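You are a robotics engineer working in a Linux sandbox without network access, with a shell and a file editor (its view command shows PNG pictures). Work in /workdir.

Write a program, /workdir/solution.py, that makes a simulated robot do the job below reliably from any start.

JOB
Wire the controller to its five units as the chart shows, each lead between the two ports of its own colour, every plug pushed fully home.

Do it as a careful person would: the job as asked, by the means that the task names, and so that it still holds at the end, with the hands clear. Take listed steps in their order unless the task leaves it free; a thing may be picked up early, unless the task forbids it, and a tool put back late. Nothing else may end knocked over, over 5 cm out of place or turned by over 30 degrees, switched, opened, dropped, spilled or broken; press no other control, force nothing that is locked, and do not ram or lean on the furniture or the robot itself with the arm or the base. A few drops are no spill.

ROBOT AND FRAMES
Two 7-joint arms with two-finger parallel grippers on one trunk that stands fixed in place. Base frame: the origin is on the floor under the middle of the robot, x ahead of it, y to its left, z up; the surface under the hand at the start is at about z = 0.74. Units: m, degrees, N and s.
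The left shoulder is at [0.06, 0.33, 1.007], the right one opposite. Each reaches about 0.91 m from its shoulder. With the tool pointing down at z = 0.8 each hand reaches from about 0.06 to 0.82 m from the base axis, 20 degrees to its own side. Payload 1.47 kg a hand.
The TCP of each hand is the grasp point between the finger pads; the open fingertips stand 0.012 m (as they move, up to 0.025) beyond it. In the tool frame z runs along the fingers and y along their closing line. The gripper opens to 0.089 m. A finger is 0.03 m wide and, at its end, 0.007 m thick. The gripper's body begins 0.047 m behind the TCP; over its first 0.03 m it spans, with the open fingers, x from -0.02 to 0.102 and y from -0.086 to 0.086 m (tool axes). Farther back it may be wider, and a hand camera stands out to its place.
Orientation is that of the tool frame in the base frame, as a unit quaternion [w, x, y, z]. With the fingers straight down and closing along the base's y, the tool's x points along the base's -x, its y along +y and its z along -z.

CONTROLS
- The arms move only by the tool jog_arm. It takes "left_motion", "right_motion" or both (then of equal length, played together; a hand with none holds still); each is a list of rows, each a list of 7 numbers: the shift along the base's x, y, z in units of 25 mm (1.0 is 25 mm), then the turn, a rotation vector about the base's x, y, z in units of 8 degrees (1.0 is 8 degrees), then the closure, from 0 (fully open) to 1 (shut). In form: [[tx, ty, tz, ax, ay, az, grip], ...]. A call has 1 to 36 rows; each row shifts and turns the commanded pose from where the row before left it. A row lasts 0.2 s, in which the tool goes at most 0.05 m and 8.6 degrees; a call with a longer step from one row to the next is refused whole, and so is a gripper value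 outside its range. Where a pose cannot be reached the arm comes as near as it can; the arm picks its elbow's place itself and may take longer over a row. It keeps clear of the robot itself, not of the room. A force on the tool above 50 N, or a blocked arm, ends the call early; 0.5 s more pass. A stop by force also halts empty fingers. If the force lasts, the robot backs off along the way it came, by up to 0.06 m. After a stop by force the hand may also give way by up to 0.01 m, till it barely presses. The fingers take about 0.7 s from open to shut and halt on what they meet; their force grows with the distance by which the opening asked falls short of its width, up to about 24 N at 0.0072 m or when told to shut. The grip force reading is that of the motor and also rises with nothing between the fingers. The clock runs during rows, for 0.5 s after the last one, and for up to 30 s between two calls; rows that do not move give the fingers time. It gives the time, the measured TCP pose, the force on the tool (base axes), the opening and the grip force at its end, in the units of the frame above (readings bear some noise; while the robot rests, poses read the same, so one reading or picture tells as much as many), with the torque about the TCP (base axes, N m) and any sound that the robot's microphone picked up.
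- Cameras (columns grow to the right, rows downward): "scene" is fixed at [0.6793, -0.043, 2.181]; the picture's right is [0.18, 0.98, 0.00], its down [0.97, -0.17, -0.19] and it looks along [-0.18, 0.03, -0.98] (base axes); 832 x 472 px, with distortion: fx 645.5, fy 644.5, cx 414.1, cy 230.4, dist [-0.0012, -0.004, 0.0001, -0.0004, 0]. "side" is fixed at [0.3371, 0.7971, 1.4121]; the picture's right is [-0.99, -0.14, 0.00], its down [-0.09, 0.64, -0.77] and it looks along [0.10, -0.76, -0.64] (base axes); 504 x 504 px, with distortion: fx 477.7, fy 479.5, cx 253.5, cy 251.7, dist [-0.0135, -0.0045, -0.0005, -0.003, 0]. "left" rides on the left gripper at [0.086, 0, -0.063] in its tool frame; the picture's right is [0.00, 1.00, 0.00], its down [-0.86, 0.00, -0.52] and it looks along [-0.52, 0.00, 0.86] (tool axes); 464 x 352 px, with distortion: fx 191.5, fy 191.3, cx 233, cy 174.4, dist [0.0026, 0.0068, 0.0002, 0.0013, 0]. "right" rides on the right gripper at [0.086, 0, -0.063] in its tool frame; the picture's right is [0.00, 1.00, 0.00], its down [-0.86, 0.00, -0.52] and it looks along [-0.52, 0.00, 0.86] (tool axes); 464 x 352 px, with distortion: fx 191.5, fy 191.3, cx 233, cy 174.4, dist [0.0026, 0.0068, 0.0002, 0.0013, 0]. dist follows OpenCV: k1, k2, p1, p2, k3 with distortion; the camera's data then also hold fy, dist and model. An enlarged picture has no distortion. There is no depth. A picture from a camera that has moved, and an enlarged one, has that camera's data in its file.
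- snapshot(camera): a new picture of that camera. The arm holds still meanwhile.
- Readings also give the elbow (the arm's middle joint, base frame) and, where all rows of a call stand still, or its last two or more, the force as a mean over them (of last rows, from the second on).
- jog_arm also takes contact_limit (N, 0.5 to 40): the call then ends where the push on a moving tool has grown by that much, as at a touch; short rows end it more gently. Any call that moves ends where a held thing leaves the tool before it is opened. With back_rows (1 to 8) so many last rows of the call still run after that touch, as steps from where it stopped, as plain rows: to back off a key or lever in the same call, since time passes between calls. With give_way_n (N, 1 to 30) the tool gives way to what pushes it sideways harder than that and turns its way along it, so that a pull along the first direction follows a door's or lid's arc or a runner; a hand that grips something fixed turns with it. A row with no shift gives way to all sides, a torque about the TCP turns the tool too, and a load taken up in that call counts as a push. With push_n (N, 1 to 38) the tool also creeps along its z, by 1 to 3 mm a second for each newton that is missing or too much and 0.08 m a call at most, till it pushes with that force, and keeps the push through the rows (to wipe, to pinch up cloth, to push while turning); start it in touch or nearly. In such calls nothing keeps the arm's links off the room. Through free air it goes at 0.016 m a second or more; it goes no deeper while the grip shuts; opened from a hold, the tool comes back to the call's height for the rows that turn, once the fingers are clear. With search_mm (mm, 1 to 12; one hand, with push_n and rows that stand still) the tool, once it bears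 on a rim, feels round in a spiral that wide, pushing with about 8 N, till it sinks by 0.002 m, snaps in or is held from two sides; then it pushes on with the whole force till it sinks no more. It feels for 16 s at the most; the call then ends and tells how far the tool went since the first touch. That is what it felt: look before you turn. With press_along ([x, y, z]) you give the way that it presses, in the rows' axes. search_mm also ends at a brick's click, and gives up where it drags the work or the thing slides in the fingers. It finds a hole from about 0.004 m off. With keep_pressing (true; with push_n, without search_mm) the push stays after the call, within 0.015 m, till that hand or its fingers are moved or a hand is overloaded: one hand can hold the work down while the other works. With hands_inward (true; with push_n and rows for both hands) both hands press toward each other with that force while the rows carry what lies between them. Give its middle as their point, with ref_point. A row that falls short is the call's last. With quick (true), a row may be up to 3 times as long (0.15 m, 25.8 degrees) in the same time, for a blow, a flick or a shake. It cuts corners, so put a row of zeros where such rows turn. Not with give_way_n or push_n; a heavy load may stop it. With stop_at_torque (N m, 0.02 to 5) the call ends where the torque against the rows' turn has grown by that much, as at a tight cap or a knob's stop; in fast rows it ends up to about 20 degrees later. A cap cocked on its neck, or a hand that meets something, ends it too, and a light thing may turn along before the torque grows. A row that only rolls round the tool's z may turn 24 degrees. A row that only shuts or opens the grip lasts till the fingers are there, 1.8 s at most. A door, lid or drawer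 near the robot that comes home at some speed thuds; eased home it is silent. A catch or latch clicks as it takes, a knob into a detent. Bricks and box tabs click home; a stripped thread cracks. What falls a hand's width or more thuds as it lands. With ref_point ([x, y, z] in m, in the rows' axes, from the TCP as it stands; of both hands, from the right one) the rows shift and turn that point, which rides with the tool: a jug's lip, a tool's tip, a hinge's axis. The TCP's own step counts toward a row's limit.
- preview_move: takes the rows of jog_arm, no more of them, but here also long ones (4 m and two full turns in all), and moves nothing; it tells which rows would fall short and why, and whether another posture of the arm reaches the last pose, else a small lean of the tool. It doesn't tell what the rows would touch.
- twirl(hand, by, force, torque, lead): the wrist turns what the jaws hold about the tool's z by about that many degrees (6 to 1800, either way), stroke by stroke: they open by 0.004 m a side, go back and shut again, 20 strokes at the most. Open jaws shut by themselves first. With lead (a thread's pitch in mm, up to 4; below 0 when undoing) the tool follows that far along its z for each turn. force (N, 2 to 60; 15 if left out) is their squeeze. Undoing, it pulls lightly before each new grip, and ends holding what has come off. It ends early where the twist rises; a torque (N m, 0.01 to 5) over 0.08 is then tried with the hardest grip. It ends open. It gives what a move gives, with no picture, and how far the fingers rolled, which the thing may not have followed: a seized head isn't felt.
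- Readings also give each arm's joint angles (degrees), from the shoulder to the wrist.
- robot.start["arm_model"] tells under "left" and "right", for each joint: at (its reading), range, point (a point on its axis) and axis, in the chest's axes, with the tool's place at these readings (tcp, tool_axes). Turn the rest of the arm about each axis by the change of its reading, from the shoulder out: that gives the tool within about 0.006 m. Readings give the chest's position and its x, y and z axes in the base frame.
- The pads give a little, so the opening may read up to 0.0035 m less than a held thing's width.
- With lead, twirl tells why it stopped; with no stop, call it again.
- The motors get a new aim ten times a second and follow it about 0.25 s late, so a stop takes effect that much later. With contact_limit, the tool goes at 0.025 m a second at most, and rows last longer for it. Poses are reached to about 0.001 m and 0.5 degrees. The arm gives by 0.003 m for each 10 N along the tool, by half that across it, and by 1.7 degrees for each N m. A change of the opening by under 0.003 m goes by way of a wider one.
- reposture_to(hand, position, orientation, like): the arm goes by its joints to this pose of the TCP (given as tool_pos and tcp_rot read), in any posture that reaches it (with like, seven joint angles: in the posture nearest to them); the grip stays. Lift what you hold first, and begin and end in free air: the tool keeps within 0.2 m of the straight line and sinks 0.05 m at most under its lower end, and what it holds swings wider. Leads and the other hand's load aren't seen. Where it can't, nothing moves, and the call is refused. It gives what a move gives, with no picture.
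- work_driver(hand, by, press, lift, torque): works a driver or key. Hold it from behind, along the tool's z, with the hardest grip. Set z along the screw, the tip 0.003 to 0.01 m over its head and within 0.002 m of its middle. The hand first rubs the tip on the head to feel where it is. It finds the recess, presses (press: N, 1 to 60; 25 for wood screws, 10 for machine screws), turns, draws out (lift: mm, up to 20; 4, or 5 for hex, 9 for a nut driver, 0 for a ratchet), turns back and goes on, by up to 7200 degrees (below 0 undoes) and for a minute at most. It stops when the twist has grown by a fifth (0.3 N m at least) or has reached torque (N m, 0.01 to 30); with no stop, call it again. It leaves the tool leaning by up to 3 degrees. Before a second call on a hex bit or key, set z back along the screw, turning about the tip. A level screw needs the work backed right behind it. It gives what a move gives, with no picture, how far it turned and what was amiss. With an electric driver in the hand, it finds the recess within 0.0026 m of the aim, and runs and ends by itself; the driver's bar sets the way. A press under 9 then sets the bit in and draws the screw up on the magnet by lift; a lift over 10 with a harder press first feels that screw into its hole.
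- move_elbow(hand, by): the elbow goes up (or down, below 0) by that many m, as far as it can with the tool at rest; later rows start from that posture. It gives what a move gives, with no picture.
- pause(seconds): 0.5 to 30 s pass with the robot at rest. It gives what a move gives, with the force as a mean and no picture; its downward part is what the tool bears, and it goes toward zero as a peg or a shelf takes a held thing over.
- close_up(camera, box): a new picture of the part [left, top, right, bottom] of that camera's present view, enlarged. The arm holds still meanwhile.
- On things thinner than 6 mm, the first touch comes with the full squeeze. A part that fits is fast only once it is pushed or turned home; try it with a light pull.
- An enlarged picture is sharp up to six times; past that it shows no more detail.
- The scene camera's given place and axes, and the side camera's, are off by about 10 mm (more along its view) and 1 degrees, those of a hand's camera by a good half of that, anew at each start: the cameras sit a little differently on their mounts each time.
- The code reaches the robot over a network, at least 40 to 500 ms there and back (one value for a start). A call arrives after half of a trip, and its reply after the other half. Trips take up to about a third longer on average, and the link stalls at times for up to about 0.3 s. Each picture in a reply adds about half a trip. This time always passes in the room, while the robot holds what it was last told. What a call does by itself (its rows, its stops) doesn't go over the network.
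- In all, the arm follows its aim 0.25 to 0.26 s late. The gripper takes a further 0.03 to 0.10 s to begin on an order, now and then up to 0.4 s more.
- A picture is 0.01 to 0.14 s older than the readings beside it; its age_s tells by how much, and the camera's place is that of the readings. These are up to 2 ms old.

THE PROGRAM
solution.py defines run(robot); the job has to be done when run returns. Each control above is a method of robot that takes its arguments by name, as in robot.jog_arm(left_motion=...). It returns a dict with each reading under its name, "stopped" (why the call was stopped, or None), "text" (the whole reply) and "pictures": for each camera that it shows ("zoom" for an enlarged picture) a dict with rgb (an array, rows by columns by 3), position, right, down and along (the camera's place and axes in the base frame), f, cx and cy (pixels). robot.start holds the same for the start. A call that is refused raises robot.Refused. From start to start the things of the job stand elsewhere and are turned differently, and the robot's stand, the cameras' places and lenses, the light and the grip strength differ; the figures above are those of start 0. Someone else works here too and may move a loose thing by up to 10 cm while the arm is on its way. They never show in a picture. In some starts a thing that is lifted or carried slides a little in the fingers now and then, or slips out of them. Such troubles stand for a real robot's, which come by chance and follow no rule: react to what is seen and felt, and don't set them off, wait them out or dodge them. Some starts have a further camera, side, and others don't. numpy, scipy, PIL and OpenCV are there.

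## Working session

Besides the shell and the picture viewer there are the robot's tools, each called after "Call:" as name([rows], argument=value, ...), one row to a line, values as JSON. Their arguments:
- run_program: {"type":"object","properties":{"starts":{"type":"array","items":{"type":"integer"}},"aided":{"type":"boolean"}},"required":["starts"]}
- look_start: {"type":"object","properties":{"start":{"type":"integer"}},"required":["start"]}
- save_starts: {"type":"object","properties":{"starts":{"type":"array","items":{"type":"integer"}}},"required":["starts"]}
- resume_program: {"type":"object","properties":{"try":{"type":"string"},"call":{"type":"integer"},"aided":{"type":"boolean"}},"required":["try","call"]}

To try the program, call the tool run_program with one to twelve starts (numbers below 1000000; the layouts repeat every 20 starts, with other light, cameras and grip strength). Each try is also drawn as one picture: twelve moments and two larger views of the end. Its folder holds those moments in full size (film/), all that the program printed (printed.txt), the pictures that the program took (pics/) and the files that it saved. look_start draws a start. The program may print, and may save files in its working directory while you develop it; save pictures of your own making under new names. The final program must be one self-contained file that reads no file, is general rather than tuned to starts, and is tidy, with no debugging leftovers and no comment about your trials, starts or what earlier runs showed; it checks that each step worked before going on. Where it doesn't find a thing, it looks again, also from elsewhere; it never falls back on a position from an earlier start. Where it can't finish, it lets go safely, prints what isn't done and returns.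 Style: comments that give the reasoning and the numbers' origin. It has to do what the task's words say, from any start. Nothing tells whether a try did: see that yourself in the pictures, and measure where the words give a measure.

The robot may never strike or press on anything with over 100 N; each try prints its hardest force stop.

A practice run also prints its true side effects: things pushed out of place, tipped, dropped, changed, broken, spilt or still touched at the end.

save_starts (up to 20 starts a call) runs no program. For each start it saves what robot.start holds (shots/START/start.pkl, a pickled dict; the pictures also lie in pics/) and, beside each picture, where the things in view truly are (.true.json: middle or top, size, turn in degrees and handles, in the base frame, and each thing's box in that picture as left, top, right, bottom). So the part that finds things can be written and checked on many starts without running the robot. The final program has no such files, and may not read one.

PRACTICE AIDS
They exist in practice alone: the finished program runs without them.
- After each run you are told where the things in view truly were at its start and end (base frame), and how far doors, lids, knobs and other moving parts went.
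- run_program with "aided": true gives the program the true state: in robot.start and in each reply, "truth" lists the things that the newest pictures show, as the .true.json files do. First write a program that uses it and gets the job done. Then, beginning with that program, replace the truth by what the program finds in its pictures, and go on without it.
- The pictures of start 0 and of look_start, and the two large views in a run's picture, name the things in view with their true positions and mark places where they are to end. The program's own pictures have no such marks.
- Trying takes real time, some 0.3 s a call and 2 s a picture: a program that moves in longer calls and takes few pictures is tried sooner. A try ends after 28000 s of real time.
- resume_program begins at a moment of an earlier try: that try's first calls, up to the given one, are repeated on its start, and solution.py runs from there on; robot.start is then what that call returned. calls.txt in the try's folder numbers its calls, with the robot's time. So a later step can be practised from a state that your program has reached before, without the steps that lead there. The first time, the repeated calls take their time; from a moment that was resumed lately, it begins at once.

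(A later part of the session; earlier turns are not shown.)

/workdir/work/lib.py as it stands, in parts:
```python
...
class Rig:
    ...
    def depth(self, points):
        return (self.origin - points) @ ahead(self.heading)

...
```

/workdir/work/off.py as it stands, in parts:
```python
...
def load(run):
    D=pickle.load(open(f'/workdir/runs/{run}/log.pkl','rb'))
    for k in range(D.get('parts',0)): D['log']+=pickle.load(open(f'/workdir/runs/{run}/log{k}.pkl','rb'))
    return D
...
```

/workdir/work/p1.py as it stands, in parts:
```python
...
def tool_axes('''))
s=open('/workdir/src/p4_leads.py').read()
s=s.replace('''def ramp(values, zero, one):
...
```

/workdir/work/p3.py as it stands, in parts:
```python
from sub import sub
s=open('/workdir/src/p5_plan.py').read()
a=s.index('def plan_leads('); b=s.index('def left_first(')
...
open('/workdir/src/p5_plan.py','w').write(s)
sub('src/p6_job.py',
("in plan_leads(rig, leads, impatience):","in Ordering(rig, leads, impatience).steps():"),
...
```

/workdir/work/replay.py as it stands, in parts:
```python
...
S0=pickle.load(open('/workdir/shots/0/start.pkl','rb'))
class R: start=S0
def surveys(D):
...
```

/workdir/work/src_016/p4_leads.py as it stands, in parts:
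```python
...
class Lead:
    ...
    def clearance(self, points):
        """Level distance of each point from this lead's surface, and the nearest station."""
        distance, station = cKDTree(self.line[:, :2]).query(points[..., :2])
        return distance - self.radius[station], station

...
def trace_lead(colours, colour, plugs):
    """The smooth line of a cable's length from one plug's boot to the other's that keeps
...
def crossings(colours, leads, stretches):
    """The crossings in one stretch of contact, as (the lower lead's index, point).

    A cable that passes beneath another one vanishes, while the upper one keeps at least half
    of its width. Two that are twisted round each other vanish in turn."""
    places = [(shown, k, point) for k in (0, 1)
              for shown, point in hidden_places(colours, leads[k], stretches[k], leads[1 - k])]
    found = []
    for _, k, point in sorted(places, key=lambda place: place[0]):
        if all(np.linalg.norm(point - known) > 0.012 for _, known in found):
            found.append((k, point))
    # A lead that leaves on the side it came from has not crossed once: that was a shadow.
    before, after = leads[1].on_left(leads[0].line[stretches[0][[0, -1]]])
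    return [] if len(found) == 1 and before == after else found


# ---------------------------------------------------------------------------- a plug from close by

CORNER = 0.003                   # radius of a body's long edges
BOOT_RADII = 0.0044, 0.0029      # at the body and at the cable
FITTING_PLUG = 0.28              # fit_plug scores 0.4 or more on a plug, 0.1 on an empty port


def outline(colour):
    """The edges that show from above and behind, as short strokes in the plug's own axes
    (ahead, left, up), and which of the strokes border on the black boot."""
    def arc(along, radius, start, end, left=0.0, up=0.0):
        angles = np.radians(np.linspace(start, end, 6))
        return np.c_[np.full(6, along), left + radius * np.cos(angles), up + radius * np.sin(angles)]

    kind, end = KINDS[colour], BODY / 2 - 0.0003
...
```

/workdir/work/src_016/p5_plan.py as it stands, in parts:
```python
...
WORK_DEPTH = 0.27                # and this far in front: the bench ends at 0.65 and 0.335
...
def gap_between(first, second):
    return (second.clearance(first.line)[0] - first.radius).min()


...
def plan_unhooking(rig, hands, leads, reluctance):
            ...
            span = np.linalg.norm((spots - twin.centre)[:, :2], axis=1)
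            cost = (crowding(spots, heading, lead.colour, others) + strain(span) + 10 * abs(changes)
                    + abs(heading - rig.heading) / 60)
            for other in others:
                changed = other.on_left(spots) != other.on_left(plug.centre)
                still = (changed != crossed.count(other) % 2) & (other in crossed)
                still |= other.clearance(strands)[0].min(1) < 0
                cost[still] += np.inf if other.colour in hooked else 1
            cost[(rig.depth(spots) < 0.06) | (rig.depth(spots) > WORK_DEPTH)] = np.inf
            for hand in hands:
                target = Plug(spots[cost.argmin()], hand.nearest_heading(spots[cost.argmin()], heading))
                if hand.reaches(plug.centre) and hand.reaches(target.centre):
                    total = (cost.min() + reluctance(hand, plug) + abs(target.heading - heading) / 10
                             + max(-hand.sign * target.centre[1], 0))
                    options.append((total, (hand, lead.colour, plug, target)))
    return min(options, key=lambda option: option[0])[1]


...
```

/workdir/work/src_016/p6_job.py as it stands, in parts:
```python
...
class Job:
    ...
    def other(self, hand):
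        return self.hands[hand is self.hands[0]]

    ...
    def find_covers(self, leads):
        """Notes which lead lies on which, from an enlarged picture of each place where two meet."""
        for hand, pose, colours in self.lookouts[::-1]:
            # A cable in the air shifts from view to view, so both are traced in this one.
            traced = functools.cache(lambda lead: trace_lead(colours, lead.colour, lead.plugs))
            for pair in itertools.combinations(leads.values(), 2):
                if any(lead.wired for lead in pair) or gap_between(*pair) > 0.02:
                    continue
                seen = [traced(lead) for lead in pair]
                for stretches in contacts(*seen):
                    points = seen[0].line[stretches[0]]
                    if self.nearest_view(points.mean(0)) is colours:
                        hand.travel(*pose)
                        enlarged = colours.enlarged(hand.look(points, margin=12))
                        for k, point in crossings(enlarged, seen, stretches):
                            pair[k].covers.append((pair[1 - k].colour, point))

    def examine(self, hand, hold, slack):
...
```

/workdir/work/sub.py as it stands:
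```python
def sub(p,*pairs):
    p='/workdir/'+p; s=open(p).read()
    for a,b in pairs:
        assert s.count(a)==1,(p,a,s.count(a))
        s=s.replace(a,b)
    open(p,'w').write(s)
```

```bash
cd /workdir; ls runs/016_start33/pics | grep png | sed -n 25,60p | tr '\n' ' '; cat work/mont.py; cat work/off.py; python3 - <<'E'
import cv2,sys,glob
sys.path.insert(0,'work')
fs=[f'runs/016_start33/pics/{n}_zoom.png' for n in ('062',)]
import json
print(json.load(open('runs/016_start33/pics/062_zoom.json')))
E
```

```text
058_zoom.png 060_zoom.png 062_zoom.png 067_zoom.png 068_zoom.png 071_zoom.png 072_zoom.png 074_zoom.png 075_zoom.png 076_zoom.png 079_zoom.png 086_zoom.png 097_zoom.png 098_zoom.png 100_zoom.png 101_zoom.png 103_zoom.png 104_zoom.png 105_zoom.png 109_zoom.png 115_zoom.png 125_zoom.png 126_zoom.png 128_zoom.png 129_zoom.png 131_zoom.png 132_zoom.png 136_zoom.png 143_zoom.png 152_zoom.png 153_zoom.png 155_zoom.png 156_zoom.png 158_zoom.png 159_zoom.png 163_zoom.png import sys, cv2, numpy as np, glob, os
def mont(files,out,cols=3,w=464,h=354,labels=None):
    ims=[]
    for i,f in enumerate(files):
        im=cv2.imread(f) if isinstance(f,str) else f
        s=min(w/im.shape[1],h/im.shape[0])
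        im=cv2.resize(im,None,fx=s,fy=s,interpolation=cv2.INTER_AREA if s<1 else cv2.INTER_CUBIC)
        c=np.zeros((h,w,3),np.uint8); c[:im.shape[0],:im.shape[1]]=im[:h,:w]
        lab=labels[i] if labels else (os.path.basename(f)[:-4] if isinstance(f,str) else str(i))
        cv2.putText(c,lab,(3,14),0,0.5,(255,0,255),1,cv2.LINE_AA)
        ims.append(c)
    while len(ims)%cols: ims.append(np.zeros((h,w,3),np.uint8))
    cv2.imwrite(out,np.vstack([np.hstack(ims[i:i+cols]) for i in range(0,len(ims),cols)]))
if __name__=='__main__':
    mont(sys.argv[3:],sys.argv[1],int(sys.argv[2]))
# offline helpers
import sys,pickle,time,glob,json,os
sys.path.insert(0,'/workdir/work')
from lib import *
from mont import mont
np.set_printoptions(suppress=True,precision=3,linewidth=200)
def load(run):
    D=pickle.load(open(f'/workdir/runs/{run}/log.pkl','rb'))
    for k in range(D.get('parts',0)): D['log']+=pickle.load(open(f'/workdir/runs/{run}/log{k}.pkl','rb'))
    return D
def pic(e):
    p=dict(list(e['pictures'].values())[0]); p['rgb']=cv2.imdecode(p['rgb'],1); return p
def view(D,e):
    side=e['kw']['camera']; return View(pic(e),side,D['rig']['mounts'][side])
def getrig(D):
    r=Rig(); r.origin=D['rig']['origin']; r.heading=D['rig']['heading']; r.ports=[Port(c,p,h) for c,p,h,n in D['rig']['ports']]; return r
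def bgr(v): return np.clip(np.exp(v.log)-4,0,255).astype(np.uint8)[...,::-1].copy()
def true_plugs(truth,col):
    out=[]
    for t in truth:
        if t['name']==col+' plug':
            yaw=t['yaw']+90
            out.append((np.array(t['centre'])-ahead(yaw)*(KINDS[col].tip-0.01)/2,yaw))
    return out
{'position': [0.4842, -0.1079, 0.937], 'right': [0.0026, 1.0, 0.0058], 'down': [0.856, -0.0052, 0.5168], 'along': [0.5168, 0.0036, -0.856], 'f': 1149.2, 'cx': 229.0, 'cy': -3.5, 'age_s': 0.023}
```

```bash
cd /workdir/runs/016_start33/pics; python3 /workdir/work/mont.py /workdir/work/m.png 3 067_zoom.png 068_zoom.png 071_zoom.png 072_zoom.png 074_zoom.png 075_zoom.png 097_zoom.png 098_zoom.png 100_zoom.png 101_zoom.png 103_zoom.png 104_zoom.png
```

```text
(no output)
```

View /workdir/work/m.png

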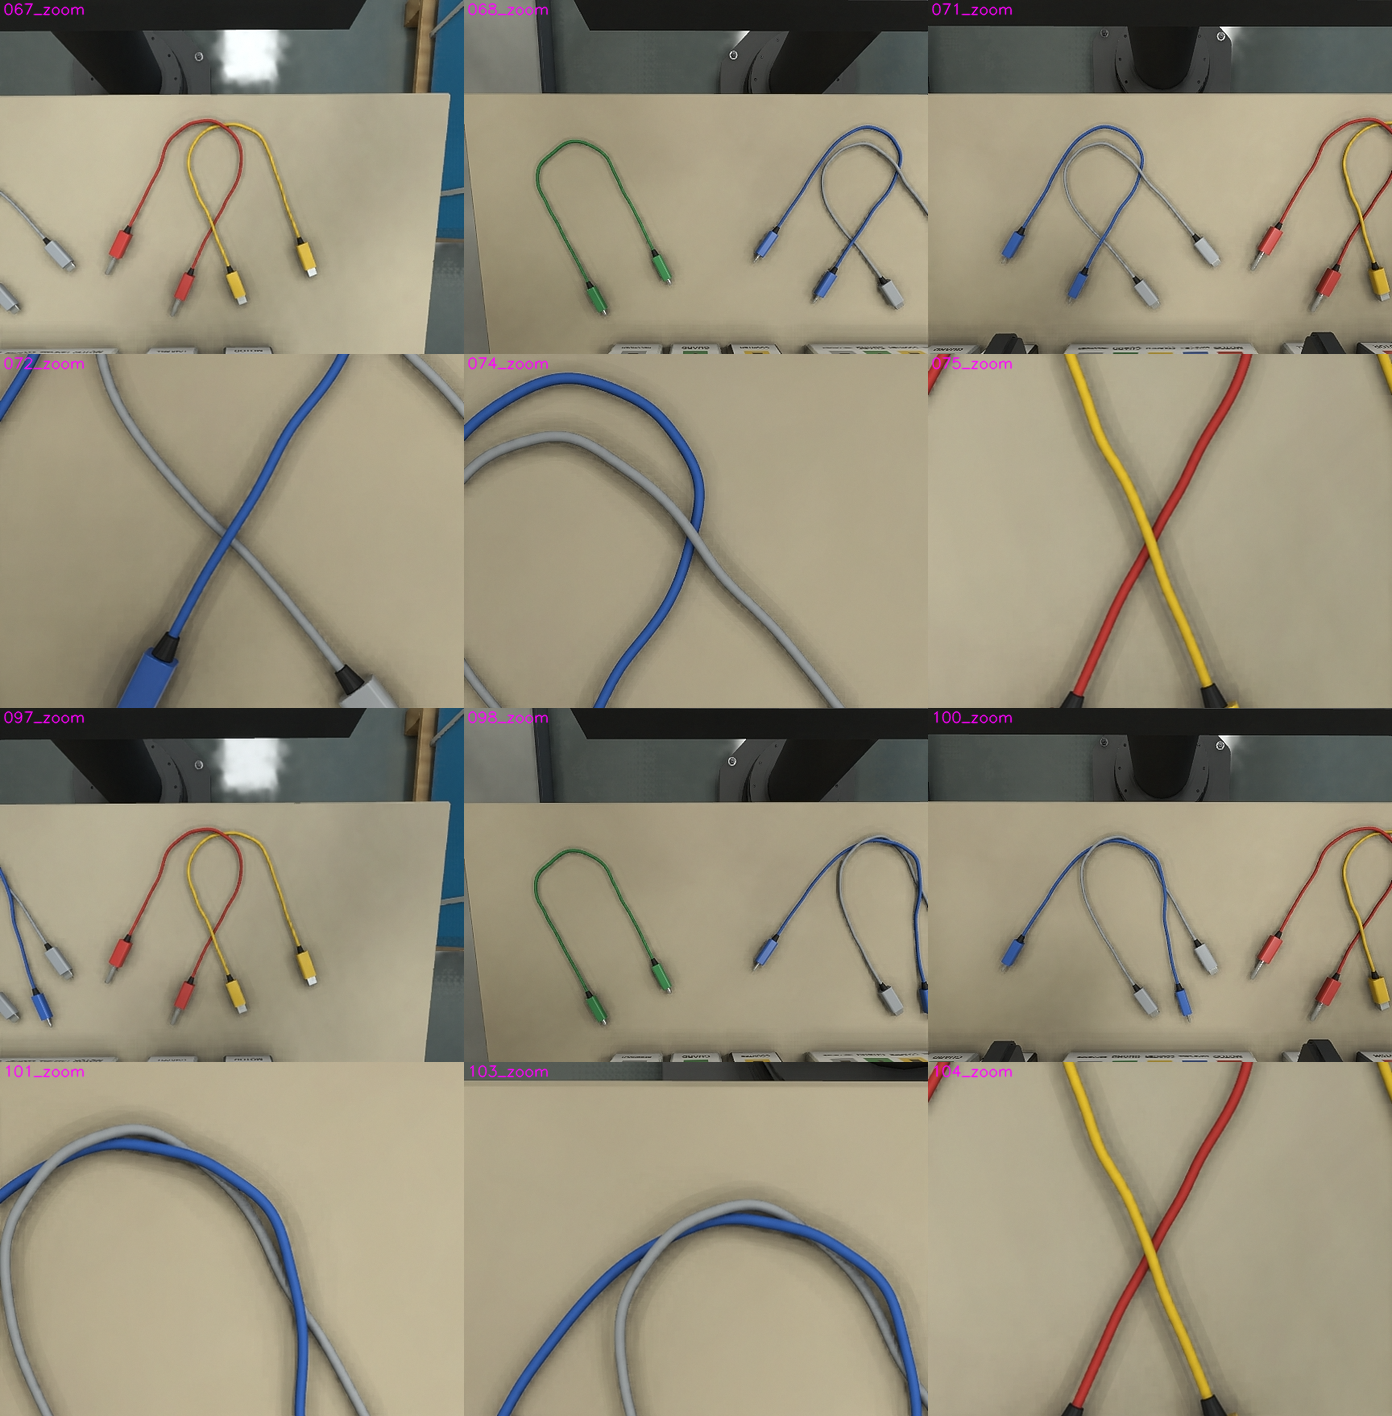

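```bash
cd /workdir/work; python3 - <<'E'
from sub import sub
sub('src/p4_leads.py',('''    return [] if len(found) == 1 and before == after else found
''','''    return [] if len(found) == 1 and before == after else found


def binding(leads, found):
    """The crossings of two leads that decide which of them can be lifted off the other.

    Two neighbouring ones with the same lead on top slide apart, so they make no hook."""
    while len({k for k, _ in found}) == 2:
        stations = [[lead.clearance(point)[1] for lead in leads] for _, point in found]
        ranks = np.argsort(np.argsort(stations, axis=0), axis=0)
        twins = [(a, b) for a, b in itertools.combinations(range(len(found)), 2)
                 if found[a][0] == found[b][0] and np.all(abs(ranks[a] - ranks[b]) == 1)]
        if not twins:
            break
        found = [crossing for n, crossing in enumerate(found) if n not in twins[0]]
    return found
'''))
sub('src/p6_job.py',('''        for hand, pose, colours in self.lookouts[::-1]:
            # A cable in the air shifts from view to view, so both are traced in this one.
            traced = functools.cache(lambda lead: trace_lead(colours, lead.colour, lead.plugs))
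            for pair in itertools.combinations(leads.values(), 2):
                if any(lead.wired for lead in pair) or gap_between(*pair) > 0.02:
                    continue
                seen''','''        loose = [lead for lead in leads.values() if not lead.wired]
        pairs = {pair: [] for pair in itertools.combinations(loose, 2) if gap_between(*pair) < 0.02}
        for hand, pose, colours in self.lookouts[::-1]:
            # A cable in the air shifts from view to view, so both are traced in this one.
            traced = functools.cache(lambda lead: trace_lead(colours, lead.colour, lead.plugs))
            for pair, found in pairs.items():
                seen'''),('''                        for k, point in crossings(enlarged, seen, stretches):
                            pair[k].covers.append((pair[1 - k].colour, point))
''','''                        found += [(k, point) for k, point in crossings(enlarged, seen, stretches)
                                  if all(np.linalg.norm(point - known) > 0.012 for _, known in found)]
        for pair, found in pairs.items():
            for k, point in binding(pair, found):
                pair[k].covers.append((pair[1 - k].colour, point))
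'''))
sub('src/p5_plan.py',('''            cost[(rig.depth(spots) < 0.06) | (rig.depth(spots) > WORK_DEPTH)] = np.inf
''','''            cost[(rig.depth(spots) < 0.06) | (rig.depth(spots) > WORK_DEPTH)
                 | (np.linalg.norm(spots - plug.centre, axis=1) < 0.025)] = np.inf
'''))
E
cd ..; cat work/sub.py; python3 work/build.py work/dev.py work/e11.py; cd work; sed -i 's/class R: start=S0/class R: start=S0; Refused=KeyError/' replay.py; python3 t_hook.py 014_start24 014_start25 014_start28 014_start31 015_start35 015_start37 2>&1 | tail
```

```text
def sub(p,*pairs):
    p='/workdir/'+p; s=open(p).read()
    for a,b in pairs:
        assert s.count(a)==1,(p,a,s.count(a))
        s=s.replace(a,b)
    open(p,'w').write(s)
Traceback (most recent call last):
  File "/workdir/work/t_hook.py", line 21, in <module>
    job,leads=job_at(D,S[int(n)]); job.find_covers(leads)
                       ~^^^^^^^^
IndexError: list index out of range
```

```bash
cd /workdir/work; python3 t_hook.py 014_start25 014_start28 014_start31 015_start35 015_start37 012_start18 2>&1 | tail; cd ..
```

```text
015_start35 0 {'blue': ['grey'], 'green': ['blue']} 0 None 0.0
015_start37 0 {'blue': ['grey'], 'yellow': ['red', 'red', 'red']} 0 None 0.0
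Traceback (most recent call last):
  File "/workdir/work/t_hook.py", line 21, in <module>
    job,leads=job_at(D,S[int(n)]); job.find_covers(leads)
              ~~~~~~^^^^^^^^^^^^^
  File "/workdir/work/replay.py", line 19, in job_at
    for c,(line,plugs) in (rec or {}).items():
          ^^^^^^^^^^^^
ValueError: too many values to unpack (expected 2)
```

Call:
run_program(starts=[21,23,24,29,33,35,36,22], aided=true)

```text
start 21: the program ran to its end; ended at 1361 s after 726 calls; force stops 0; side effects: none; picture: runs/017_start21/film.png
truly, at the start (base frame, m): red lead middle [0.36, 0.145, 0.743]; red plug middle [0.493, 0.23, 0.748], turned -74.0 degrees; red plug middle [0.49, 0.128, 0.748], turned -70.0 degrees; blue lead middle [0.385, -0.039, 0.744]; blue plug middle [0.508, 0.015, 0.746], turned -97.0 degrees; blue plug middle [0.517, -0.096, 0.746], turned -88.0 degrees; yellow lead middle [0.315, 0.404, 0.742]; yellow plug middle [0.453, 0.409, 0.747], turned -110.0 degrees; yellow plug middle [0.417, 0.311, 0.747], turned -110.0 degrees; green lead middle [0.356, -0.134, 0.744]; green plug middle [0.494, -0.143, 0.746], turned -115.0 degrees; green plug middle [0.446, -0.236, 0.746], turned -118.0 degrees; grey lead middle [0.404, 0.035, 0.743]; grey plug middle [0.534, 0.058, 0.746], turned -103.0 degrees; grey plug middle [0.521, -0.043, 0.746], turned -103.0 degrees
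truly, at the end (base frame, m): red lead middle [0.482, 0.249, 0.759]; red plug middle [0.606, 0.365, 0.782], turned -90.0 degrees; red plug middle [0.606, 0.136, 0.782], turned -90.0 degrees; blue lead middle [0.475, 0.171, 0.76]; blue plug middle [0.598, 0.255, 0.782], turned -90.0 degrees; blue plug middle [0.598, 0.088, 0.782], turned -90.0 degrees; yellow lead middle [0.48, -0.066, 0.76]; yellow plug middle [0.598, 0.04, 0.782], turned -90.0 degrees; yellow plug middle [0.598, -0.175, 0.782], turned -90.0 degrees; green lead middle [0.486, -0.134, 0.759]; green plug middle [0.596, -0.008, 0.782], turned -90.0 degrees; green plug middle [0.596, -0.26, 0.782], turned -90.0 degrees; grey lead middle [0.493, -0.201, 0.763]; grey plug middle [0.596, -0.056, 0.782], turned -90.0 degrees; grey plug middle [0.596, -0.345, 0.782], turned -90.0 degrees
2 All five leads are plugged in.

start 23: the program ran to its end; ended at 1553 s after 701 calls; force stops 0; side effects: none; picture: runs/017_start23/film.png
truly, at the start (base frame, m): red lead middle [0.33, 0.107, 0.744]; red plug middle [0.476, 0.131, 0.748], turned -100.0 degrees; red plug middle [0.453, 0.03, 0.748], turned -103.0 degrees; blue lead middle [0.272, -0.17, 0.744]; blue plug middle [0.391, -0.1, 0.746], turned -83.0 degrees; blue plug middle [0.406, -0.204, 0.746], turned -82.0 degrees; yellow lead middle [0.3, 0.212, 0.743]; yellow plug middle [0.397, 0.318, 0.747], turned -63.0 degrees; yellow plug middle [0.431, 0.224, 0.747], turned -61.0 degrees; green lead middle [0.379, -0.308, 0.743]; green plug middle [0.493, -0.233, 0.746], turned -79.0 degrees; green plug middle [0.514, -0.335, 0.746], turned -79.0 degrees; grey lead middle [0.331, -0.126, 0.743]; grey plug middle [0.436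, -0.039, 0.746], turned -73.0 degrees; grey plug middle [0.467, -0.139, 0.746], turned -73.0 degrees; wiring chart middle [0.821, -0.07, 0.873], turned -90.0 degrees
truly, at the end (base frame, m): red lead middle [0.432, 0.15, 0.759]; red plug middle [0.556, 0.265, 0.782], turned -90.0 degrees; red plug middle [0.556, 0.036, 0.782], turned -90.0 degrees; blue lead middle [0.425, 0.07, 0.76]; blue plug middle [0.548, 0.155, 0.782], turned -90.0 degrees; blue plug middle [0.548, -0.012, 0.782], turned -90.0 degrees; yellow lead middle [0.43, -0.166, 0.76]; yellow plug middle [0.548, -0.06, 0.783], turned -90.0 degrees; yellow plug middle [0.548, -0.275, 0.782], turned -90.0 degrees; green lead middle [0.436, -0.233, 0.759]; green plug middle [0.546, -0.108, 0.782], turned -90.0 degrees; green plug middle [0.546, -0.36, 0.782], turned -90.0 degrees; grey lead middle [0.443, -0.3, 0.764]; grey plug middle [0.546, -0.156, 0.782], turned -90.0 degrees; grey plug middle [0.546, -0.445, 0.782], turned -90.0 degrees
2 All five leads are plugged in.

start 24: the program ran to its end; ended at 1424 s after 726 calls; force stops 0; side effects: none; picture: runs/017_start24/film.png
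truly, at the start (base frame, m): red lead middle [0.456, 0.282, 0.744]; red plug middle [0.602, 0.266, 0.748], turned -115.0 degrees; red plug middle [0.554, 0.175, 0.748], turned -117.0 degrees; blue lead middle [0.383, 0.018, 0.743]; blue plug middle [0.521, 0.006, 0.746], turned -114.0 degrees; blue plug middle [0.48, -0.075, 0.746], turned -111.0 degrees; yellow lead middle [0.469, 0.375, 0.743]; yellow plug middle [0.596, 0.437, 0.747], turned -83.0 degrees; yellow plug middle [0.596, 0.336, 0.747], turned -86.0 degrees; green lead middle [0.445, -0.375, 0.743]; green plug middle [0.54, -0.276, 0.746], turned -66.0 degrees; green plug middle [0.582, -0.371, 0.746], turned -66.0 degrees; grey lead middle [0.444, 0.014, 0.743]; grey plug middle [0.568, 0.068, 0.746], turned -95.0 degrees; grey plug middle [0.571, -0.037, 0.746], turned -90.0 degrees
truly, at the end (base frame, m): red lead middle [0.532, 0.25, 0.759]; red plug middle [0.656, 0.365, 0.782], turned -90.0 degrees; red plug middle [0.656, 0.136, 0.782], turned -90.0 degrees; blue lead middle [0.525, 0.17, 0.761]; blue plug middle [0.648, 0.255, 0.782], turned -90.0 degrees; blue plug middle [0.648, 0.088, 0.782], turned -90.0 degrees; yellow lead middle [0.53, -0.068, 0.76]; yellow plug middle [0.648, 0.04, 0.782], turned -90.0 degrees; yellow plug middle [0.648, -0.175, 0.782], turned -90.0 degrees; green lead middle [0.536, -0.134, 0.76]; green plug middle [0.646, -0.008, 0.782], turned -90.0 degrees; green plug middle [0.646, -0.26, 0.782], turned -90.0 degrees; grey lead middle [0.543, -0.2, 0.763]; grey plug middle [0.646, -0.056, 0.782], turned -90.0 degrees; grey plug middle [0.646, -0.345, 0.782], turned -90.0 degrees
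1 All five leads are plugged in.

start 29: the program ran to its end; ended at 1223 s after 575 calls; force stops 0; side effects: none; picture: runs/017_start29/film.png
truly, at the start (base frame, m): red lead middle [0.34, 0.149, 0.743]; red plug middle [0.483, 0.178, 0.748], turned -100.0 degrees; red plug middle [0.466, 0.075, 0.748], turned -99.0 degrees; blue lead middle [0.325, -0.184, 0.743]; blue plug middle [0.459, -0.146, 0.746], turned -96.0 degrees; blue plug middle [0.448, -0.25, 0.746], turned -96.0 degrees; yellow lead middle [0.37, 0.238, 0.744]; yellow plug middle [0.46, 0.343, 0.747], turned -62.0 degrees; yellow plug middle [0.508, 0.251, 0.747], turned -63.0 degrees; green lead middle [0.352, -0.342, 0.743]; green plug middle [0.482, -0.298, 0.746], turned -94.0 degrees; green plug middle [0.475, -0.402, 0.746], turned -94.0 degrees; grey lead middle [0.316, 0.002, 0.743]; grey plug middle [0.452, 0.005, 0.746], turned -111.0 degrees; grey plug middle [0.415, -0.092, 0.746], turned -111.0 degrees
truly, at the end (base frame, m): red lead middle [0.432, 0.199, 0.759]; red plug middle [0.556, 0.315, 0.782], turned -90.0 degrees; red plug middle [0.556, 0.086, 0.782], turned -90.0 degrees; blue lead middle [0.425, 0.122, 0.761]; blue plug middle [0.548, 0.205, 0.782], turned -90.0 degrees; blue plug middle [0.548, 0.038, 0.782], turned -90.0 degrees; yellow lead middle [0.43, -0.117, 0.759]; yellow plug middle [0.548, -0.01, 0.782], turned -90.0 degrees; yellow plug middle [0.548, -0.225, 0.782], turned -90.0 degrees; green lead middle [0.435, -0.184, 0.761]; green plug middle [0.546, -0.058, 0.782], turned -90.0 degrees; green plug middle [0.546, -0.31, 0.782], turned -90.0 degrees; grey lead middle [0.443, -0.25, 0.763]; grey plug middle [0.546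, -0.106, 0.782], turned -90.0 degrees; grey plug middle [0.546, -0.395, 0.782], turned -90.0 degrees
1 All five leads are plugged in.

start 33: the program ran to its end; ended at 1353 s after 747 calls; force stops 0; side effects: none; picture: runs/017_start33/film.png
truly, at the start (base frame, m): red lead middle [0.381, 0.244, 0.744]; red plug middle [0.531, 0.222, 0.748], turned -115.0 degrees; red plug middle [0.471, 0.136, 0.748], turned -119.0 degrees; blue lead middle [0.388, -0.1, 0.743]; blue plug middle [0.526, -0.126, 0.747], turned -118.0 degrees; blue plug middle [0.468, -0.212, 0.746], turned -123.0 degrees; yellow lead middle [0.383, 0.3, 0.744]; yellow plug middle [0.482, 0.396, 0.747], turned -68.0 degrees; yellow plug middle [0.521, 0.298, 0.747], turned -69.0 degrees; green lead middle [0.409, -0.459, 0.743]; green plug middle [0.5, -0.357, 0.746], turned -64.0 degrees; green plug middle [0.545, -0.451, 0.746], turned -64.0 degrees; grey lead middle [0.408, -0.068, 0.744]; grey plug middle [0.476, 0.053, 0.746], turned -51.0 degrees; grey plug middle [0.536, -0.03, 0.746], turned -53.0 degrees
truly, at the end (base frame, m): red lead middle [0.481, 0.199, 0.759]; red plug middle [0.606, 0.315, 0.782], turned -90.0 degrees; red plug middle [0.606, 0.086, 0.782], turned -90.0 degrees; blue lead middle [0.475, 0.122, 0.76]; blue plug middle [0.598, 0.205, 0.782], turned -90.0 degrees; blue plug middle [0.598, 0.038, 0.782], turned -90.0 degrees; yellow lead middle [0.48, -0.117, 0.759]; yellow plug middle [0.598, -0.01, 0.782], turned -90.0 degrees; yellow plug middle [0.598, -0.225, 0.782], turned -90.0 degrees; green lead middle [0.485, -0.184, 0.761]; green plug middle [0.596, -0.058, 0.782], turned -90.0 degrees; green plug middle [0.596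, -0.31, 0.782], turned -90.0 degrees; grey lead middle [0.493, -0.25, 0.763]; grey plug middle [0.596, -0.106, 0.782], turned -90.0 degrees; grey plug middle [0.596, -0.395, 0.782], turned -90.0 degrees
1 All five leads are plugged in.

start 35: the program ran to its end; ended at 1030 s after 589 calls; force stops 0; side effects: none; picture: runs/017_start35/film.png
truly, at the start (base frame, m): red lead middle [0.356, 0.089, 0.743]; red plug middle [0.456, 0.195, 0.748], turned -64.0 degrees; red plug middle [0.501, 0.102, 0.748], turned -64.0 degrees; blue lead middle [0.325, -0.146, 0.743]; blue plug middle [0.458, -0.109, 0.746], turned -103.0 degrees; blue plug middle [0.447, -0.214, 0.747], turned -95.0 degrees; yellow lead middle [0.39, 0.418, 0.743]; yellow plug middle [0.526, 0.395, 0.747], turned -122.0 degrees; yellow plug middle [0.471, 0.306, 0.747], turned -122.0 degrees; green lead middle [0.426, -0.237, 0.743]; green plug middle [0.561, -0.26, 0.746], turned -122.0 degrees; green plug middle [0.506, -0.348, 0.746], turned -122.0 degrees; grey lead middle [0.429, -0.082, 0.743]; grey plug middle [0.565, -0.074, 0.746], turned -108.0 degrees; grey plug middle [0.531, -0.172, 0.746], turned -108.0 degrees
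truly, at the end (base frame, m): red lead middle [0.482, 0.199, 0.759]; red plug middle [0.606, 0.315, 0.782], turned -90.0 degrees; red plug middle [0.606, 0.086, 0.782], turned -90.0 degrees; blue lead middle [0.475, 0.123, 0.76]; blue plug middle [0.598, 0.205, 0.782], turned -90.0 degrees; blue plug middle [0.598, 0.038, 0.782], turned -90.0 degrees; yellow lead middle [0.48, -0.118, 0.76]; yellow plug middle [0.598, -0.01, 0.782], turned -90.0 degrees; yellow plug middle [0.598, -0.225, 0.782], turned -90.0 degrees; green lead middle [0.486, -0.185, 0.759]; green plug middle [0.596, -0.058, 0.782], turned -90.0 degrees; green plug middle [0.596, -0.31, 0.782], turned -90.0 degrees; grey lead middle [0.493, -0.25, 0.763]; grey plug middle [0.596, -0.106, 0.782], turned -90.0 degrees; grey plug middle [0.596, -0.395, 0.782], turned -90.0 degrees
1 All five leads are plugged in.

start 36: the program ran to its end; ended at 975 s after 554 calls; force stops 0; side effects: none; picture: runs/017_start36/film.png
truly, at the start (base frame, m): red lead middle [0.396, -0.007, 0.743]; red plug middle [0.514, 0.079, 0.748], turned -75.0 degrees; red plug middle [0.541, -0.022, 0.748], turned -75.0 degrees; blue lead middle [0.34, -0.276, 0.743]; blue plug middle [0.465, -0.215, 0.746], turned -86.0 degrees; blue plug middle [0.472, -0.319, 0.746], turned -86.0 degrees; yellow lead middle [0.354, 0.176, 0.743]; yellow plug middle [0.47, 0.251, 0.747], turned -79.0 degrees; yellow plug middle [0.489, 0.149, 0.747], turned -79.0 degrees; green lead middle [0.418, -0.516, 0.743]; green plug middle [0.522, -0.427, 0.746], turned -72.0 degrees; green plug middle [0.554, -0.526, 0.746], turned -72.0 degrees; grey lead middle [0.412, -0.158, 0.743]; grey plug middle [0.528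, -0.089, 0.746], turned -80.0 degrees; grey plug middle [0.546, -0.192, 0.746], turned -80.0 degrees
truly, at the end (base frame, m): red lead middle [0.482, 0.1, 0.759]; red plug middle [0.606, 0.215, 0.782], turned -90.0 degrees; red plug middle [0.606, -0.014, 0.782], turned -90.0 degrees; blue lead middle [0.475, 0.022, 0.76]; blue plug middle [0.598, 0.105, 0.782], turned -90.0 degrees; blue plug middle [0.598, -0.062, 0.782], turned -90.0 degrees; yellow lead middle [0.48, -0.217, 0.759]; yellow plug middle [0.598, -0.11, 0.782], turned -90.0 degrees; yellow plug middle [0.598, -0.325, 0.782], turned -90.0 degrees; green lead middle [0.485, -0.284, 0.761]; green plug middle [0.596, -0.158, 0.782], turned -90.0 degrees; green plug middle [0.596, -0.41, 0.782], turned -90.0 degrees; grey lead middle [0.493, -0.349, 0.764]; grey plug middle [0.596, -0.206, 0.782], turned -90.0 degrees; grey plug middle [0.596, -0.495, 0.782], turned -90.0 degrees
1 All five leads are plugged in.

start 22: the program ran to its end; ended at 1021 s after 508 calls; force stops 0; side effects: none; picture: runs/017_start22/film.png
truly, at the start (base frame, m): red lead middle [0.419, 0.175, 0.743]; red plug middle [0.558, 0.222, 0.748], turned -92.0 degrees; red plug middle [0.554, 0.118, 0.748], turned -92.0 degrees; blue lead middle [0.377, -0.118, 0.743]; blue plug middle [0.517, -0.113, 0.746], turned -110.0 degrees; blue plug middle [0.481, -0.21, 0.746], turned -110.0 degrees; yellow lead middle [0.28, 0.261, 0.74]; yellow plug middle [0.418, 0.268, 0.747], turned -109.0 degrees; yellow plug middle [0.383, 0.169, 0.747], turned -109.0 degrees; green lead middle [0.4, -0.345, 0.743]; green plug middle [0.536, -0.334, 0.746], turned -108.0 degrees; green plug middle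 [0.504, -0.433, 0.746], turned -108.0 degrees; grey lead middle [0.365, -0.002, 0.743]; grey plug middle [0.492, 0.045, 0.746], turned -92.0 degrees; grey plug middle [0.489, -0.059, 0.746], turned -92.0 degrees
truly, at the end (base frame, m): red lead middle [0.482, 0.201, 0.76]; red plug middle [0.606, 0.315, 0.782], turned -90.0 degrees; red plug middle [0.606, 0.086, 0.782], turned -90.0 degrees; blue lead middle [0.475, 0.12, 0.761]; blue plug middle [0.598, 0.205, 0.782], turned -89.0 degrees; blue plug middle [0.598, 0.038, 0.782], turned -90.0 degrees; yellow lead middle [0.48, -0.119, 0.76]; yellow plug middle [0.598, -0.01, 0.782], turned -90.0 degrees; yellow plug middle [0.598, -0.225, 0.782], turned -90.0 degrees; green lead middle [0.486, -0.184, 0.759]; green plug middle [0.596, -0.058, 0.782], turned -90.0 degrees; green plug middle [0.596, -0.31, 0.782], turned -90.0 degrees; grey lead middle [0.493, -0.25, 0.763]; grey plug middle [0.596, -0.106, 0.782], turned -90.0 degrees; grey plug middle [0.596, -0.395, 0.782], turned -90.0 degrees
1 All five leads are plugged in.
```

```bash
cd /workdir
cp -r src work/src_017; for d in runs/017_*; do echo == $d steps $(grep -c STEP $d/dev.txt); grep -E "TROUBLE|UNHOOK|REFUSED|OUT|MEM|PUSHED \w+ False" $d/dev.txt | cut -c1-200; grep GAP $d/dev.txt | tail -10 | awk '{printf "%s ",$5}'; echo; done
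```

```text
== runs/017_start21 steps 27
[105 t=169.7] UNHOOK ('red', 'left', '(0.084,0.135,21)', '(0.013,0.181,-15)')
[514 t=973.1] TROUBLE in plug_in the grey plug sits too badly in the fingers
[725 t=1360.4] OUT the grey plug sits too badly in the fingers
[725 t=1360.4] OUT All five leads are plugged in.
[726 t=1360.4] MEM 275 CPU 297
-0.01 -0.29 0.23 0.09 0.33 -0.1 -0.06 -0.1 -0.16 -0.36 
== runs/017_start22 steps 19
[507 t=1020.6] OUT All five leads are plugged in.
[508 t=1020.6] MEM 256 CPU 236
-0.46 0.16 0.31 0.25 -0.18 0.02 0.11 -0.38 -0.09 0.24 
== runs/017_start23 steps 26
[61 t=100.2] UNHOOK ('yellow', 'left', '(0.282,0.137,29)', '(0.151,0.129,-18)')
[548 t=1227.9] PUSHED yellow False [-11.   -1.2  -0.7] [-1. -1.  0.] [None, None]
[603 t=1350.9] TROUBLE in carry the right hand was stopped: stopped in row 6 (right hand): the held thing left the tool; the commanded pose is now the measured one
[603 t=1350.9] TROUBLE in lay_down the right hand was stopped: stopped in row 6 (right hand): the held thing left the tool; the commanded pose is now the measured one
[700 t=1552.5] OUT the right hand was stopped: stopped in row 6 (right hand): the held thing left the tool; the commanded pose is now the measured one
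[700 t=1552.5] OUT All five leads are plugged in.
[701 t=1552.5] MEM 271 CPU 285
-0.26 -0.24 -0.27 -0.07 0.21 0.18 0.19 -0.07 -0.09 -0.22 
== runs/017_start24 steps 28
[293 t=576.2] UNHOOK ('yellow', 'left', '(0.295,0.070,3)', '(0.192,0.101,-33)')
[725 t=1423.9] OUT All five leads are plugged in.
[726 t=1423.9] MEM 271 CPU 311
-0.54 -0.13 -0.13 -0.02 -0.07 0.11 0.07 -0.02 -0.14 -0.17 
== runs/017_start29 steps 22
[61 t=96.5] UNHOOK ('red', 'left', '(0.189,0.092,-10)', '(0.286,0.109,27)')
[574 t=1221.9] OUT All five leads are plugged in.
[575 t=1221.9] MEM 261 CPU 227
0.05 0.16 -0.02 -0.3 0.39 0.27 -0.14 0.08 0.02 0.33 
== runs/017_start33 steps 27
[63 t=79.8] UNHOOK ('blue', 'right', '(-0.116,0.091,-29)', '(0.034,0.080,21)')
[87 t=125.6] UNHOOK ('yellow', 'left', '(0.307,0.096,21)', '(0.197,0.118,-27)')
[337 t=620.5] PUSHED red False [-28.   -0.4  -0.4] [-1.   0.8  1.6] [None, None]
[344 t=635.0] PUSHED red False [-6.8 -0.6  1.4] [-0.9  0.4  0.9] [None, None]
[746 t=1352.6] OUT All five leads are plugged in.
[747 t=1352.6] MEM 278 CPU 297
-0.2 0.2 -0.39 -0.16 -0.03 0.08 -0.11 0.23 -0.32 0.22 
== runs/017_start35 steps 22
[588 t=1029.6] OUT All five leads are plugged in.
[589 t=1029.6] MEM 262 CPU 218
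-0.78 -0.07 -0.12 -0.52 0.23 0.23 -0.06 0.07 0.05 0.03 
== runs/017_start36 steps 22
[553 t=975.2] OUT All five leads are plugged in.
[554 t=975.2] MEM 261 CPU 221
-0.66 -0.32 -0.31 -0.43 0.18 0.08 0.29 -0.06 -0.26 -0.1 
```

View /workdir/runs/017_start23/film.png

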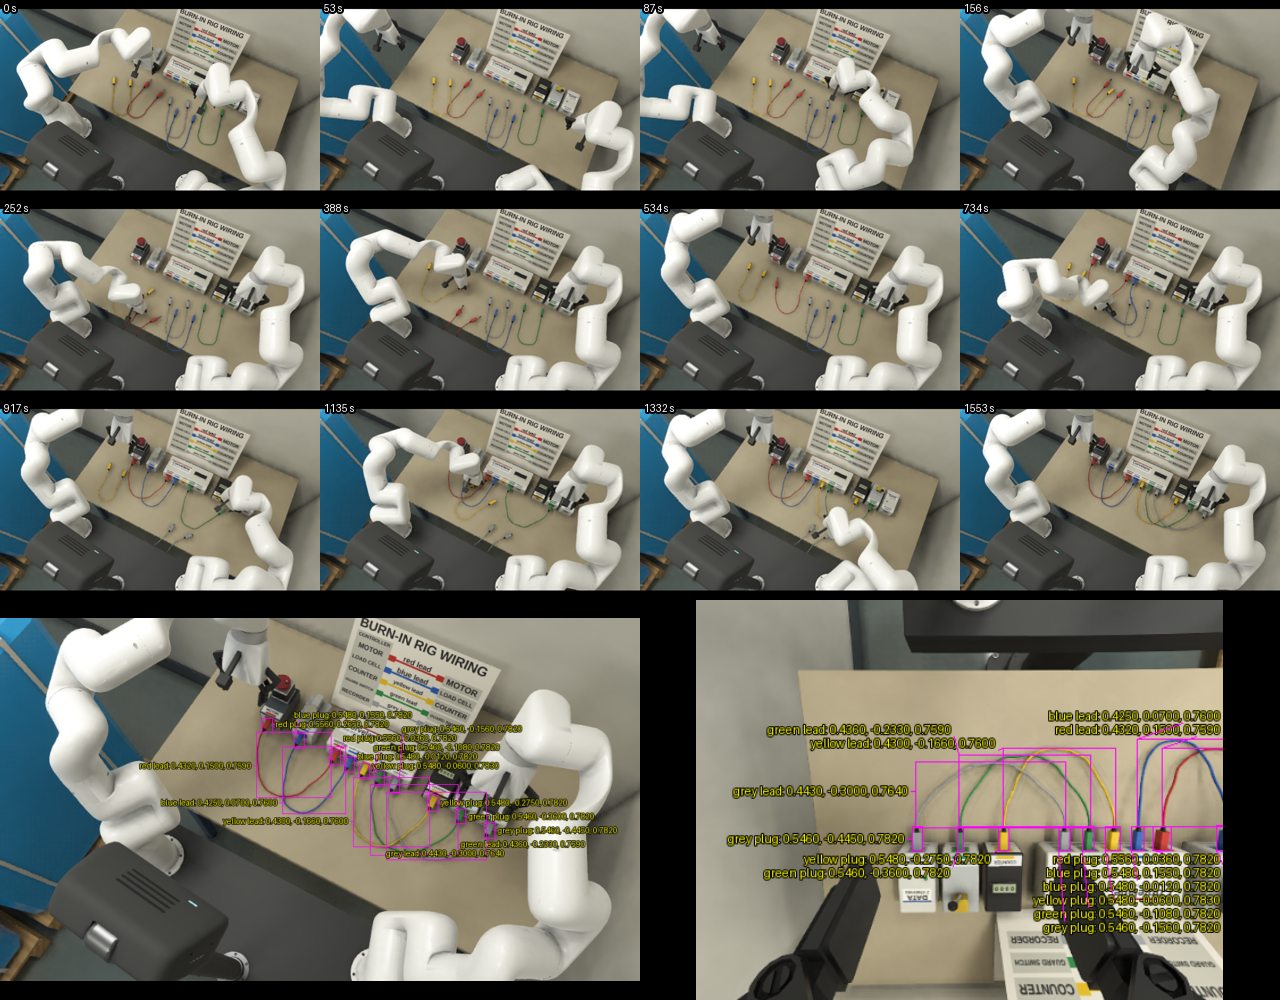

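```bash
cd /workdir; grep -B6 -A8 "TROUBLE in plug_in" runs/017_start21/dev.txt | cut -c1-220; grep -h -B3 "TROUBLE in plug_in" runs/015_start37/dev.txt | cut -c1-220; grep -B4 -A8 "PUSHED red False \[-28" runs/017_start33/dev.txt | cut -c1-200;  grep -B4 -A4 "PUSHED yellow False" runs/017_start23/dev.txt | cut -c1-200
cat > work/t_jump.py <<'E'
import re,sys,glob,numpy as np
for f in sorted(glob.glob('/workdir/runs/01[2-9]_*/dev.txt')+glob.glob('/workdir/runs/0[2-9]*/dev.txt')):
    prev=None; moved=None
    for l in open(f):
        m=re.match(r'\[(\d+) t=([\d.]+)\] (\w+) (.*)',l)
        if not m: continue
        if m[3]=='STEP': moved=m[4].split()[0]
        if m[3]=='UNHOOK' and 'None' not in m[4]: moved=m[4].split("'")[1]
        if m[3]=='SEEN':
            cur={c:np.array([[float(x) for x in p.split(',')[:2]] for p in (a,b)]) for c,a,b in re.findall(r'(\w+)\(([^)]*)\)\(([^)]*)\)',m[4])}
            if prev:
                for c in cur:
                    if c in prev and c!=moved:
                        d=np.linalg.norm(cur[c][:,None]-prev[c][None],axis=-1); d=min((d[0,0],d[1,1]),(d[0,1],d[1,0]),key=max)
                        if max(d)>0.02: print(f.split('/')[3],m[1],m[2],c,'moved',moved,np.round(d,3))
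            prev=cur
E
python3 work/t_jump.py
```

```text
[492 t=931.9] PUSHED grey True [ 1.1 -0.4  0.3] [-1.2  0.3 -0.9] ['snap', None]
[495 t=934.8] GAP grey -0.5 0.45
[501 t=945.9] SEEN yellow(0.350,0.102,1)(0.454,0.102,4) grey(-0.096,0.019,0P)(-0.171,0.101,-15)
[501 t=945.9] STEP grey ('right', '(-0.171,0.101,-15)', '(-0.385,0.018,0P)')
[510 t=964.5] HOLD grey [-2.5  0.6 24.4] [-0.8 -0.9] 0.0171 [0.42 0.44]
[514 t=973.1] HOLD grey [-3.6  0.3 25.9] [ 9.  -2.7] 0.0171 [0.25 0.43]
[514 t=973.1] TROUBLE in plug_in the grey plug sits too badly in the fingers
[525 t=992.7] GAP grey None 0.08
[530 t=999.5] SEEN yellow(0.349,0.102,2)(0.454,0.102,5) grey(-0.096,0.019,0P)(-0.171,0.103,-10)
[530 t=999.5] COVERS {}
[530 t=999.5] PLAN [('grey', 'wire'), ('yellow', 'wire')] 0.0
[530 t=999.5] STEP grey ('right', '(-0.171,0.103,-10)', '(-0.385,0.018,0P)')
[538 t=1017.7] HOLD grey [-3.4  0.6 24. ] [-0.1 -0.1] 0.0174 [0.43 0.43]
[542 t=1026.0] HOLD grey [-3.7  0.6 23.9] [0.1 0. ] 0.0174 [0.45 0.45]
[546 t=1034.8] PUSHED grey True [ 0.2 -0.3 -0.1] [-2.1  1.1  0.2] ['snap', None]
[304 t=766.5] STEP grey ('right', '(-0.253,0.259,-77)', '(-0.385,0.018,0P)')
[315 t=797.0] HOLD grey [-3.3  0.1 24.5] [-0.2 -0. ] 0.0171 [0.44 0.45]
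[319 t=807.9] HOLD grey [-2.6 -0.6 19.7] [16.1 -0.4] 0.0171 [0.3  0.39]
[319 t=807.9] TROUBLE in plug_in the grey plug sits too badly in the fingers
--
[335 t=844.7] STEP grey ('right', '(-0.251,0.259,-79)', '(-0.385,0.018,0P)')
[345 t=871.4] HOLD grey [-3.5  0.4 24.5] [0.2 0.2] 0.0171 [0.46 0.46]
[349 t=882.6] HOLD grey [-3.7 -0.7 19.5] [14.3  1.2] 0.0171 [0.35 0.4 ]
[349 t=882.6] TROUBLE in plug_in the grey plug sits too badly in the fingers
[320 t=584.5] SEEN red(0.096,0.019,0P)(0.218,0.126,15) blue(0.034,0.078,15)(-0.200,0.149,-33) yellow(0.349,0.100,6)(0.453,0.099,21) green(-0.348,0.116,26)(-0.441,0.070,26) grey(-0.305,0.271,-23)(-0.20
[320 t=584.5] STEP red ('left', '(0.218,0.126,15)', '(0.325,0.019,-0P)')
[329 t=605.9] HOLD red [-1.7 -0.1 22.1] [ 0.  -0.5] 0.016 [0.5 0.5]
[333 t=613.2] HOLD red [-1.  -0.  22.4] [1.5 0.4] 0.016 [0.52 0.58]
[337 t=620.5] PUSHED red False [-28.   -0.4  -0.4] [-1.   0.8  1.6] [None, None]
[339 t=622.1] HOLD red [-0.8 -0.1 22.6] [1.8 0.7] 0.016 [0.54 0.56]
[344 t=635.0] PUSHED red False [-6.8 -0.6  1.4] [-0.9  0.4  0.9] [None, None]
[346 t=637.6] HOLD red [-0.9 -0.2 22.7] [2.  1.2] 0.016 [0.56 0.56]
[351 t=651.0] PUSHED red True [-0.5 -0.4  1.2] [0.6 0.6 0.7] ['snap', None]
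[355 t=654.8] GAP red 0.21 0.46
[360 t=662.6] SEEN blue(0.035,0.078,15)(-0.201,0.149,-32) yellow(0.350,0.100,6)(0.454,0.099,21) green(-0.348,0.115,26)(-0.442,0.070,26) grey(-0.305,0.271,-22)(-0.208,0.269,-1)
[360 t=662.6] COVERS {}
[360 t=662.6] PLAN [('blue', 'wire'), ('yellow', 'wire'), ('green', 'wire'), ('grey', 'wire')] 0.2
[532 t=1187.5] SEEN yellow(-0.120,0.080,-23)(0.155,0.078,15) grey(-0.061,0.271,-10)(-0.160,0.268,-37)
[532 t=1187.5] STEP yellow ('left', '(0.155,0.078,15)', '(0.000,0.019,0P)')
[541 t=1210.6] HOLD yellow [-3.1 -0.4 23.5] [-1.1  0.2] 0.0162 [0.49 0.54]
[545 t=1219.5] HOLD yellow [-3.1  0.2 23.4] [-1.6  0.1] 0.0162 [0.54 0.56]
[548 t=1227.9] PUSHED yellow False [-11.   -1.2  -0.7] [-1. -1.  0.] [None, None]
[550 t=1229.9] HOLD yellow [-2.8 -0.1 23.4] [-1.7  0. ] 0.0162 [0.54 0.55]
[557 t=1255.2] PUSHED yellow True [2.5 0.9 1.3] [-0.7  0.2  0.3] [None, None]
[561 t=1260.1] GAP yellow -0.35 0.54
[566 t=1269.6] SEEN yellow(0.000,0.019,0P)(-0.120,0.080,-24) grey(-0.062,0.271,-11)(-0.159,0.268,-36)
012_start19 609 771.6 red moved yellow [0.047 0.   ]
012_start2 541 815.6 blue moved yellow [0.    0.026]
014_start21 236 434.0 red moved grey [0.046 0.004]
014_start21 264 495.9 red moved grey [0.161 0.145]
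014_start25 173 340.3 blue moved green [0.026 0.001]
014_start26 177 367.4 blue moved green [0.001 0.021]
014_start28 291 604.5 grey moved blue [0.001 0.094]
014_start29 103 212.9 red moved yellow [0.062 0.003]
014_start31 516 974.5 grey moved green [0.001 0.039]
014_start33 189 399.1 grey moved blue [0.075 0.062]
014_start33 332 717.7 red moved yellow [0.03  0.052]
014_start33 373 796.6 red moved yellow [0.018 0.062]
014_start33 401 845.8 red moved yellow [0.038 0.028]
014_start33 424 887.2 red moved yellow [0.023 0.   ]
016_start21 232 437.9 red moved grey [0.038 0.   ]
016_start22 230 451.4 blue moved grey [0.   0.03]
016_start35 264 470.1 grey moved blue [0.08 0.  ]
017_start21 376 713.4 grey moved blue [0.001 0.087]
017_start22 225 445.2 blue moved grey [0.    0.021]
017_start22 341 685.4 blue moved yellow [0.001 0.032]
017_start35 269 472.4 grey moved blue [0.078 0.001]
```

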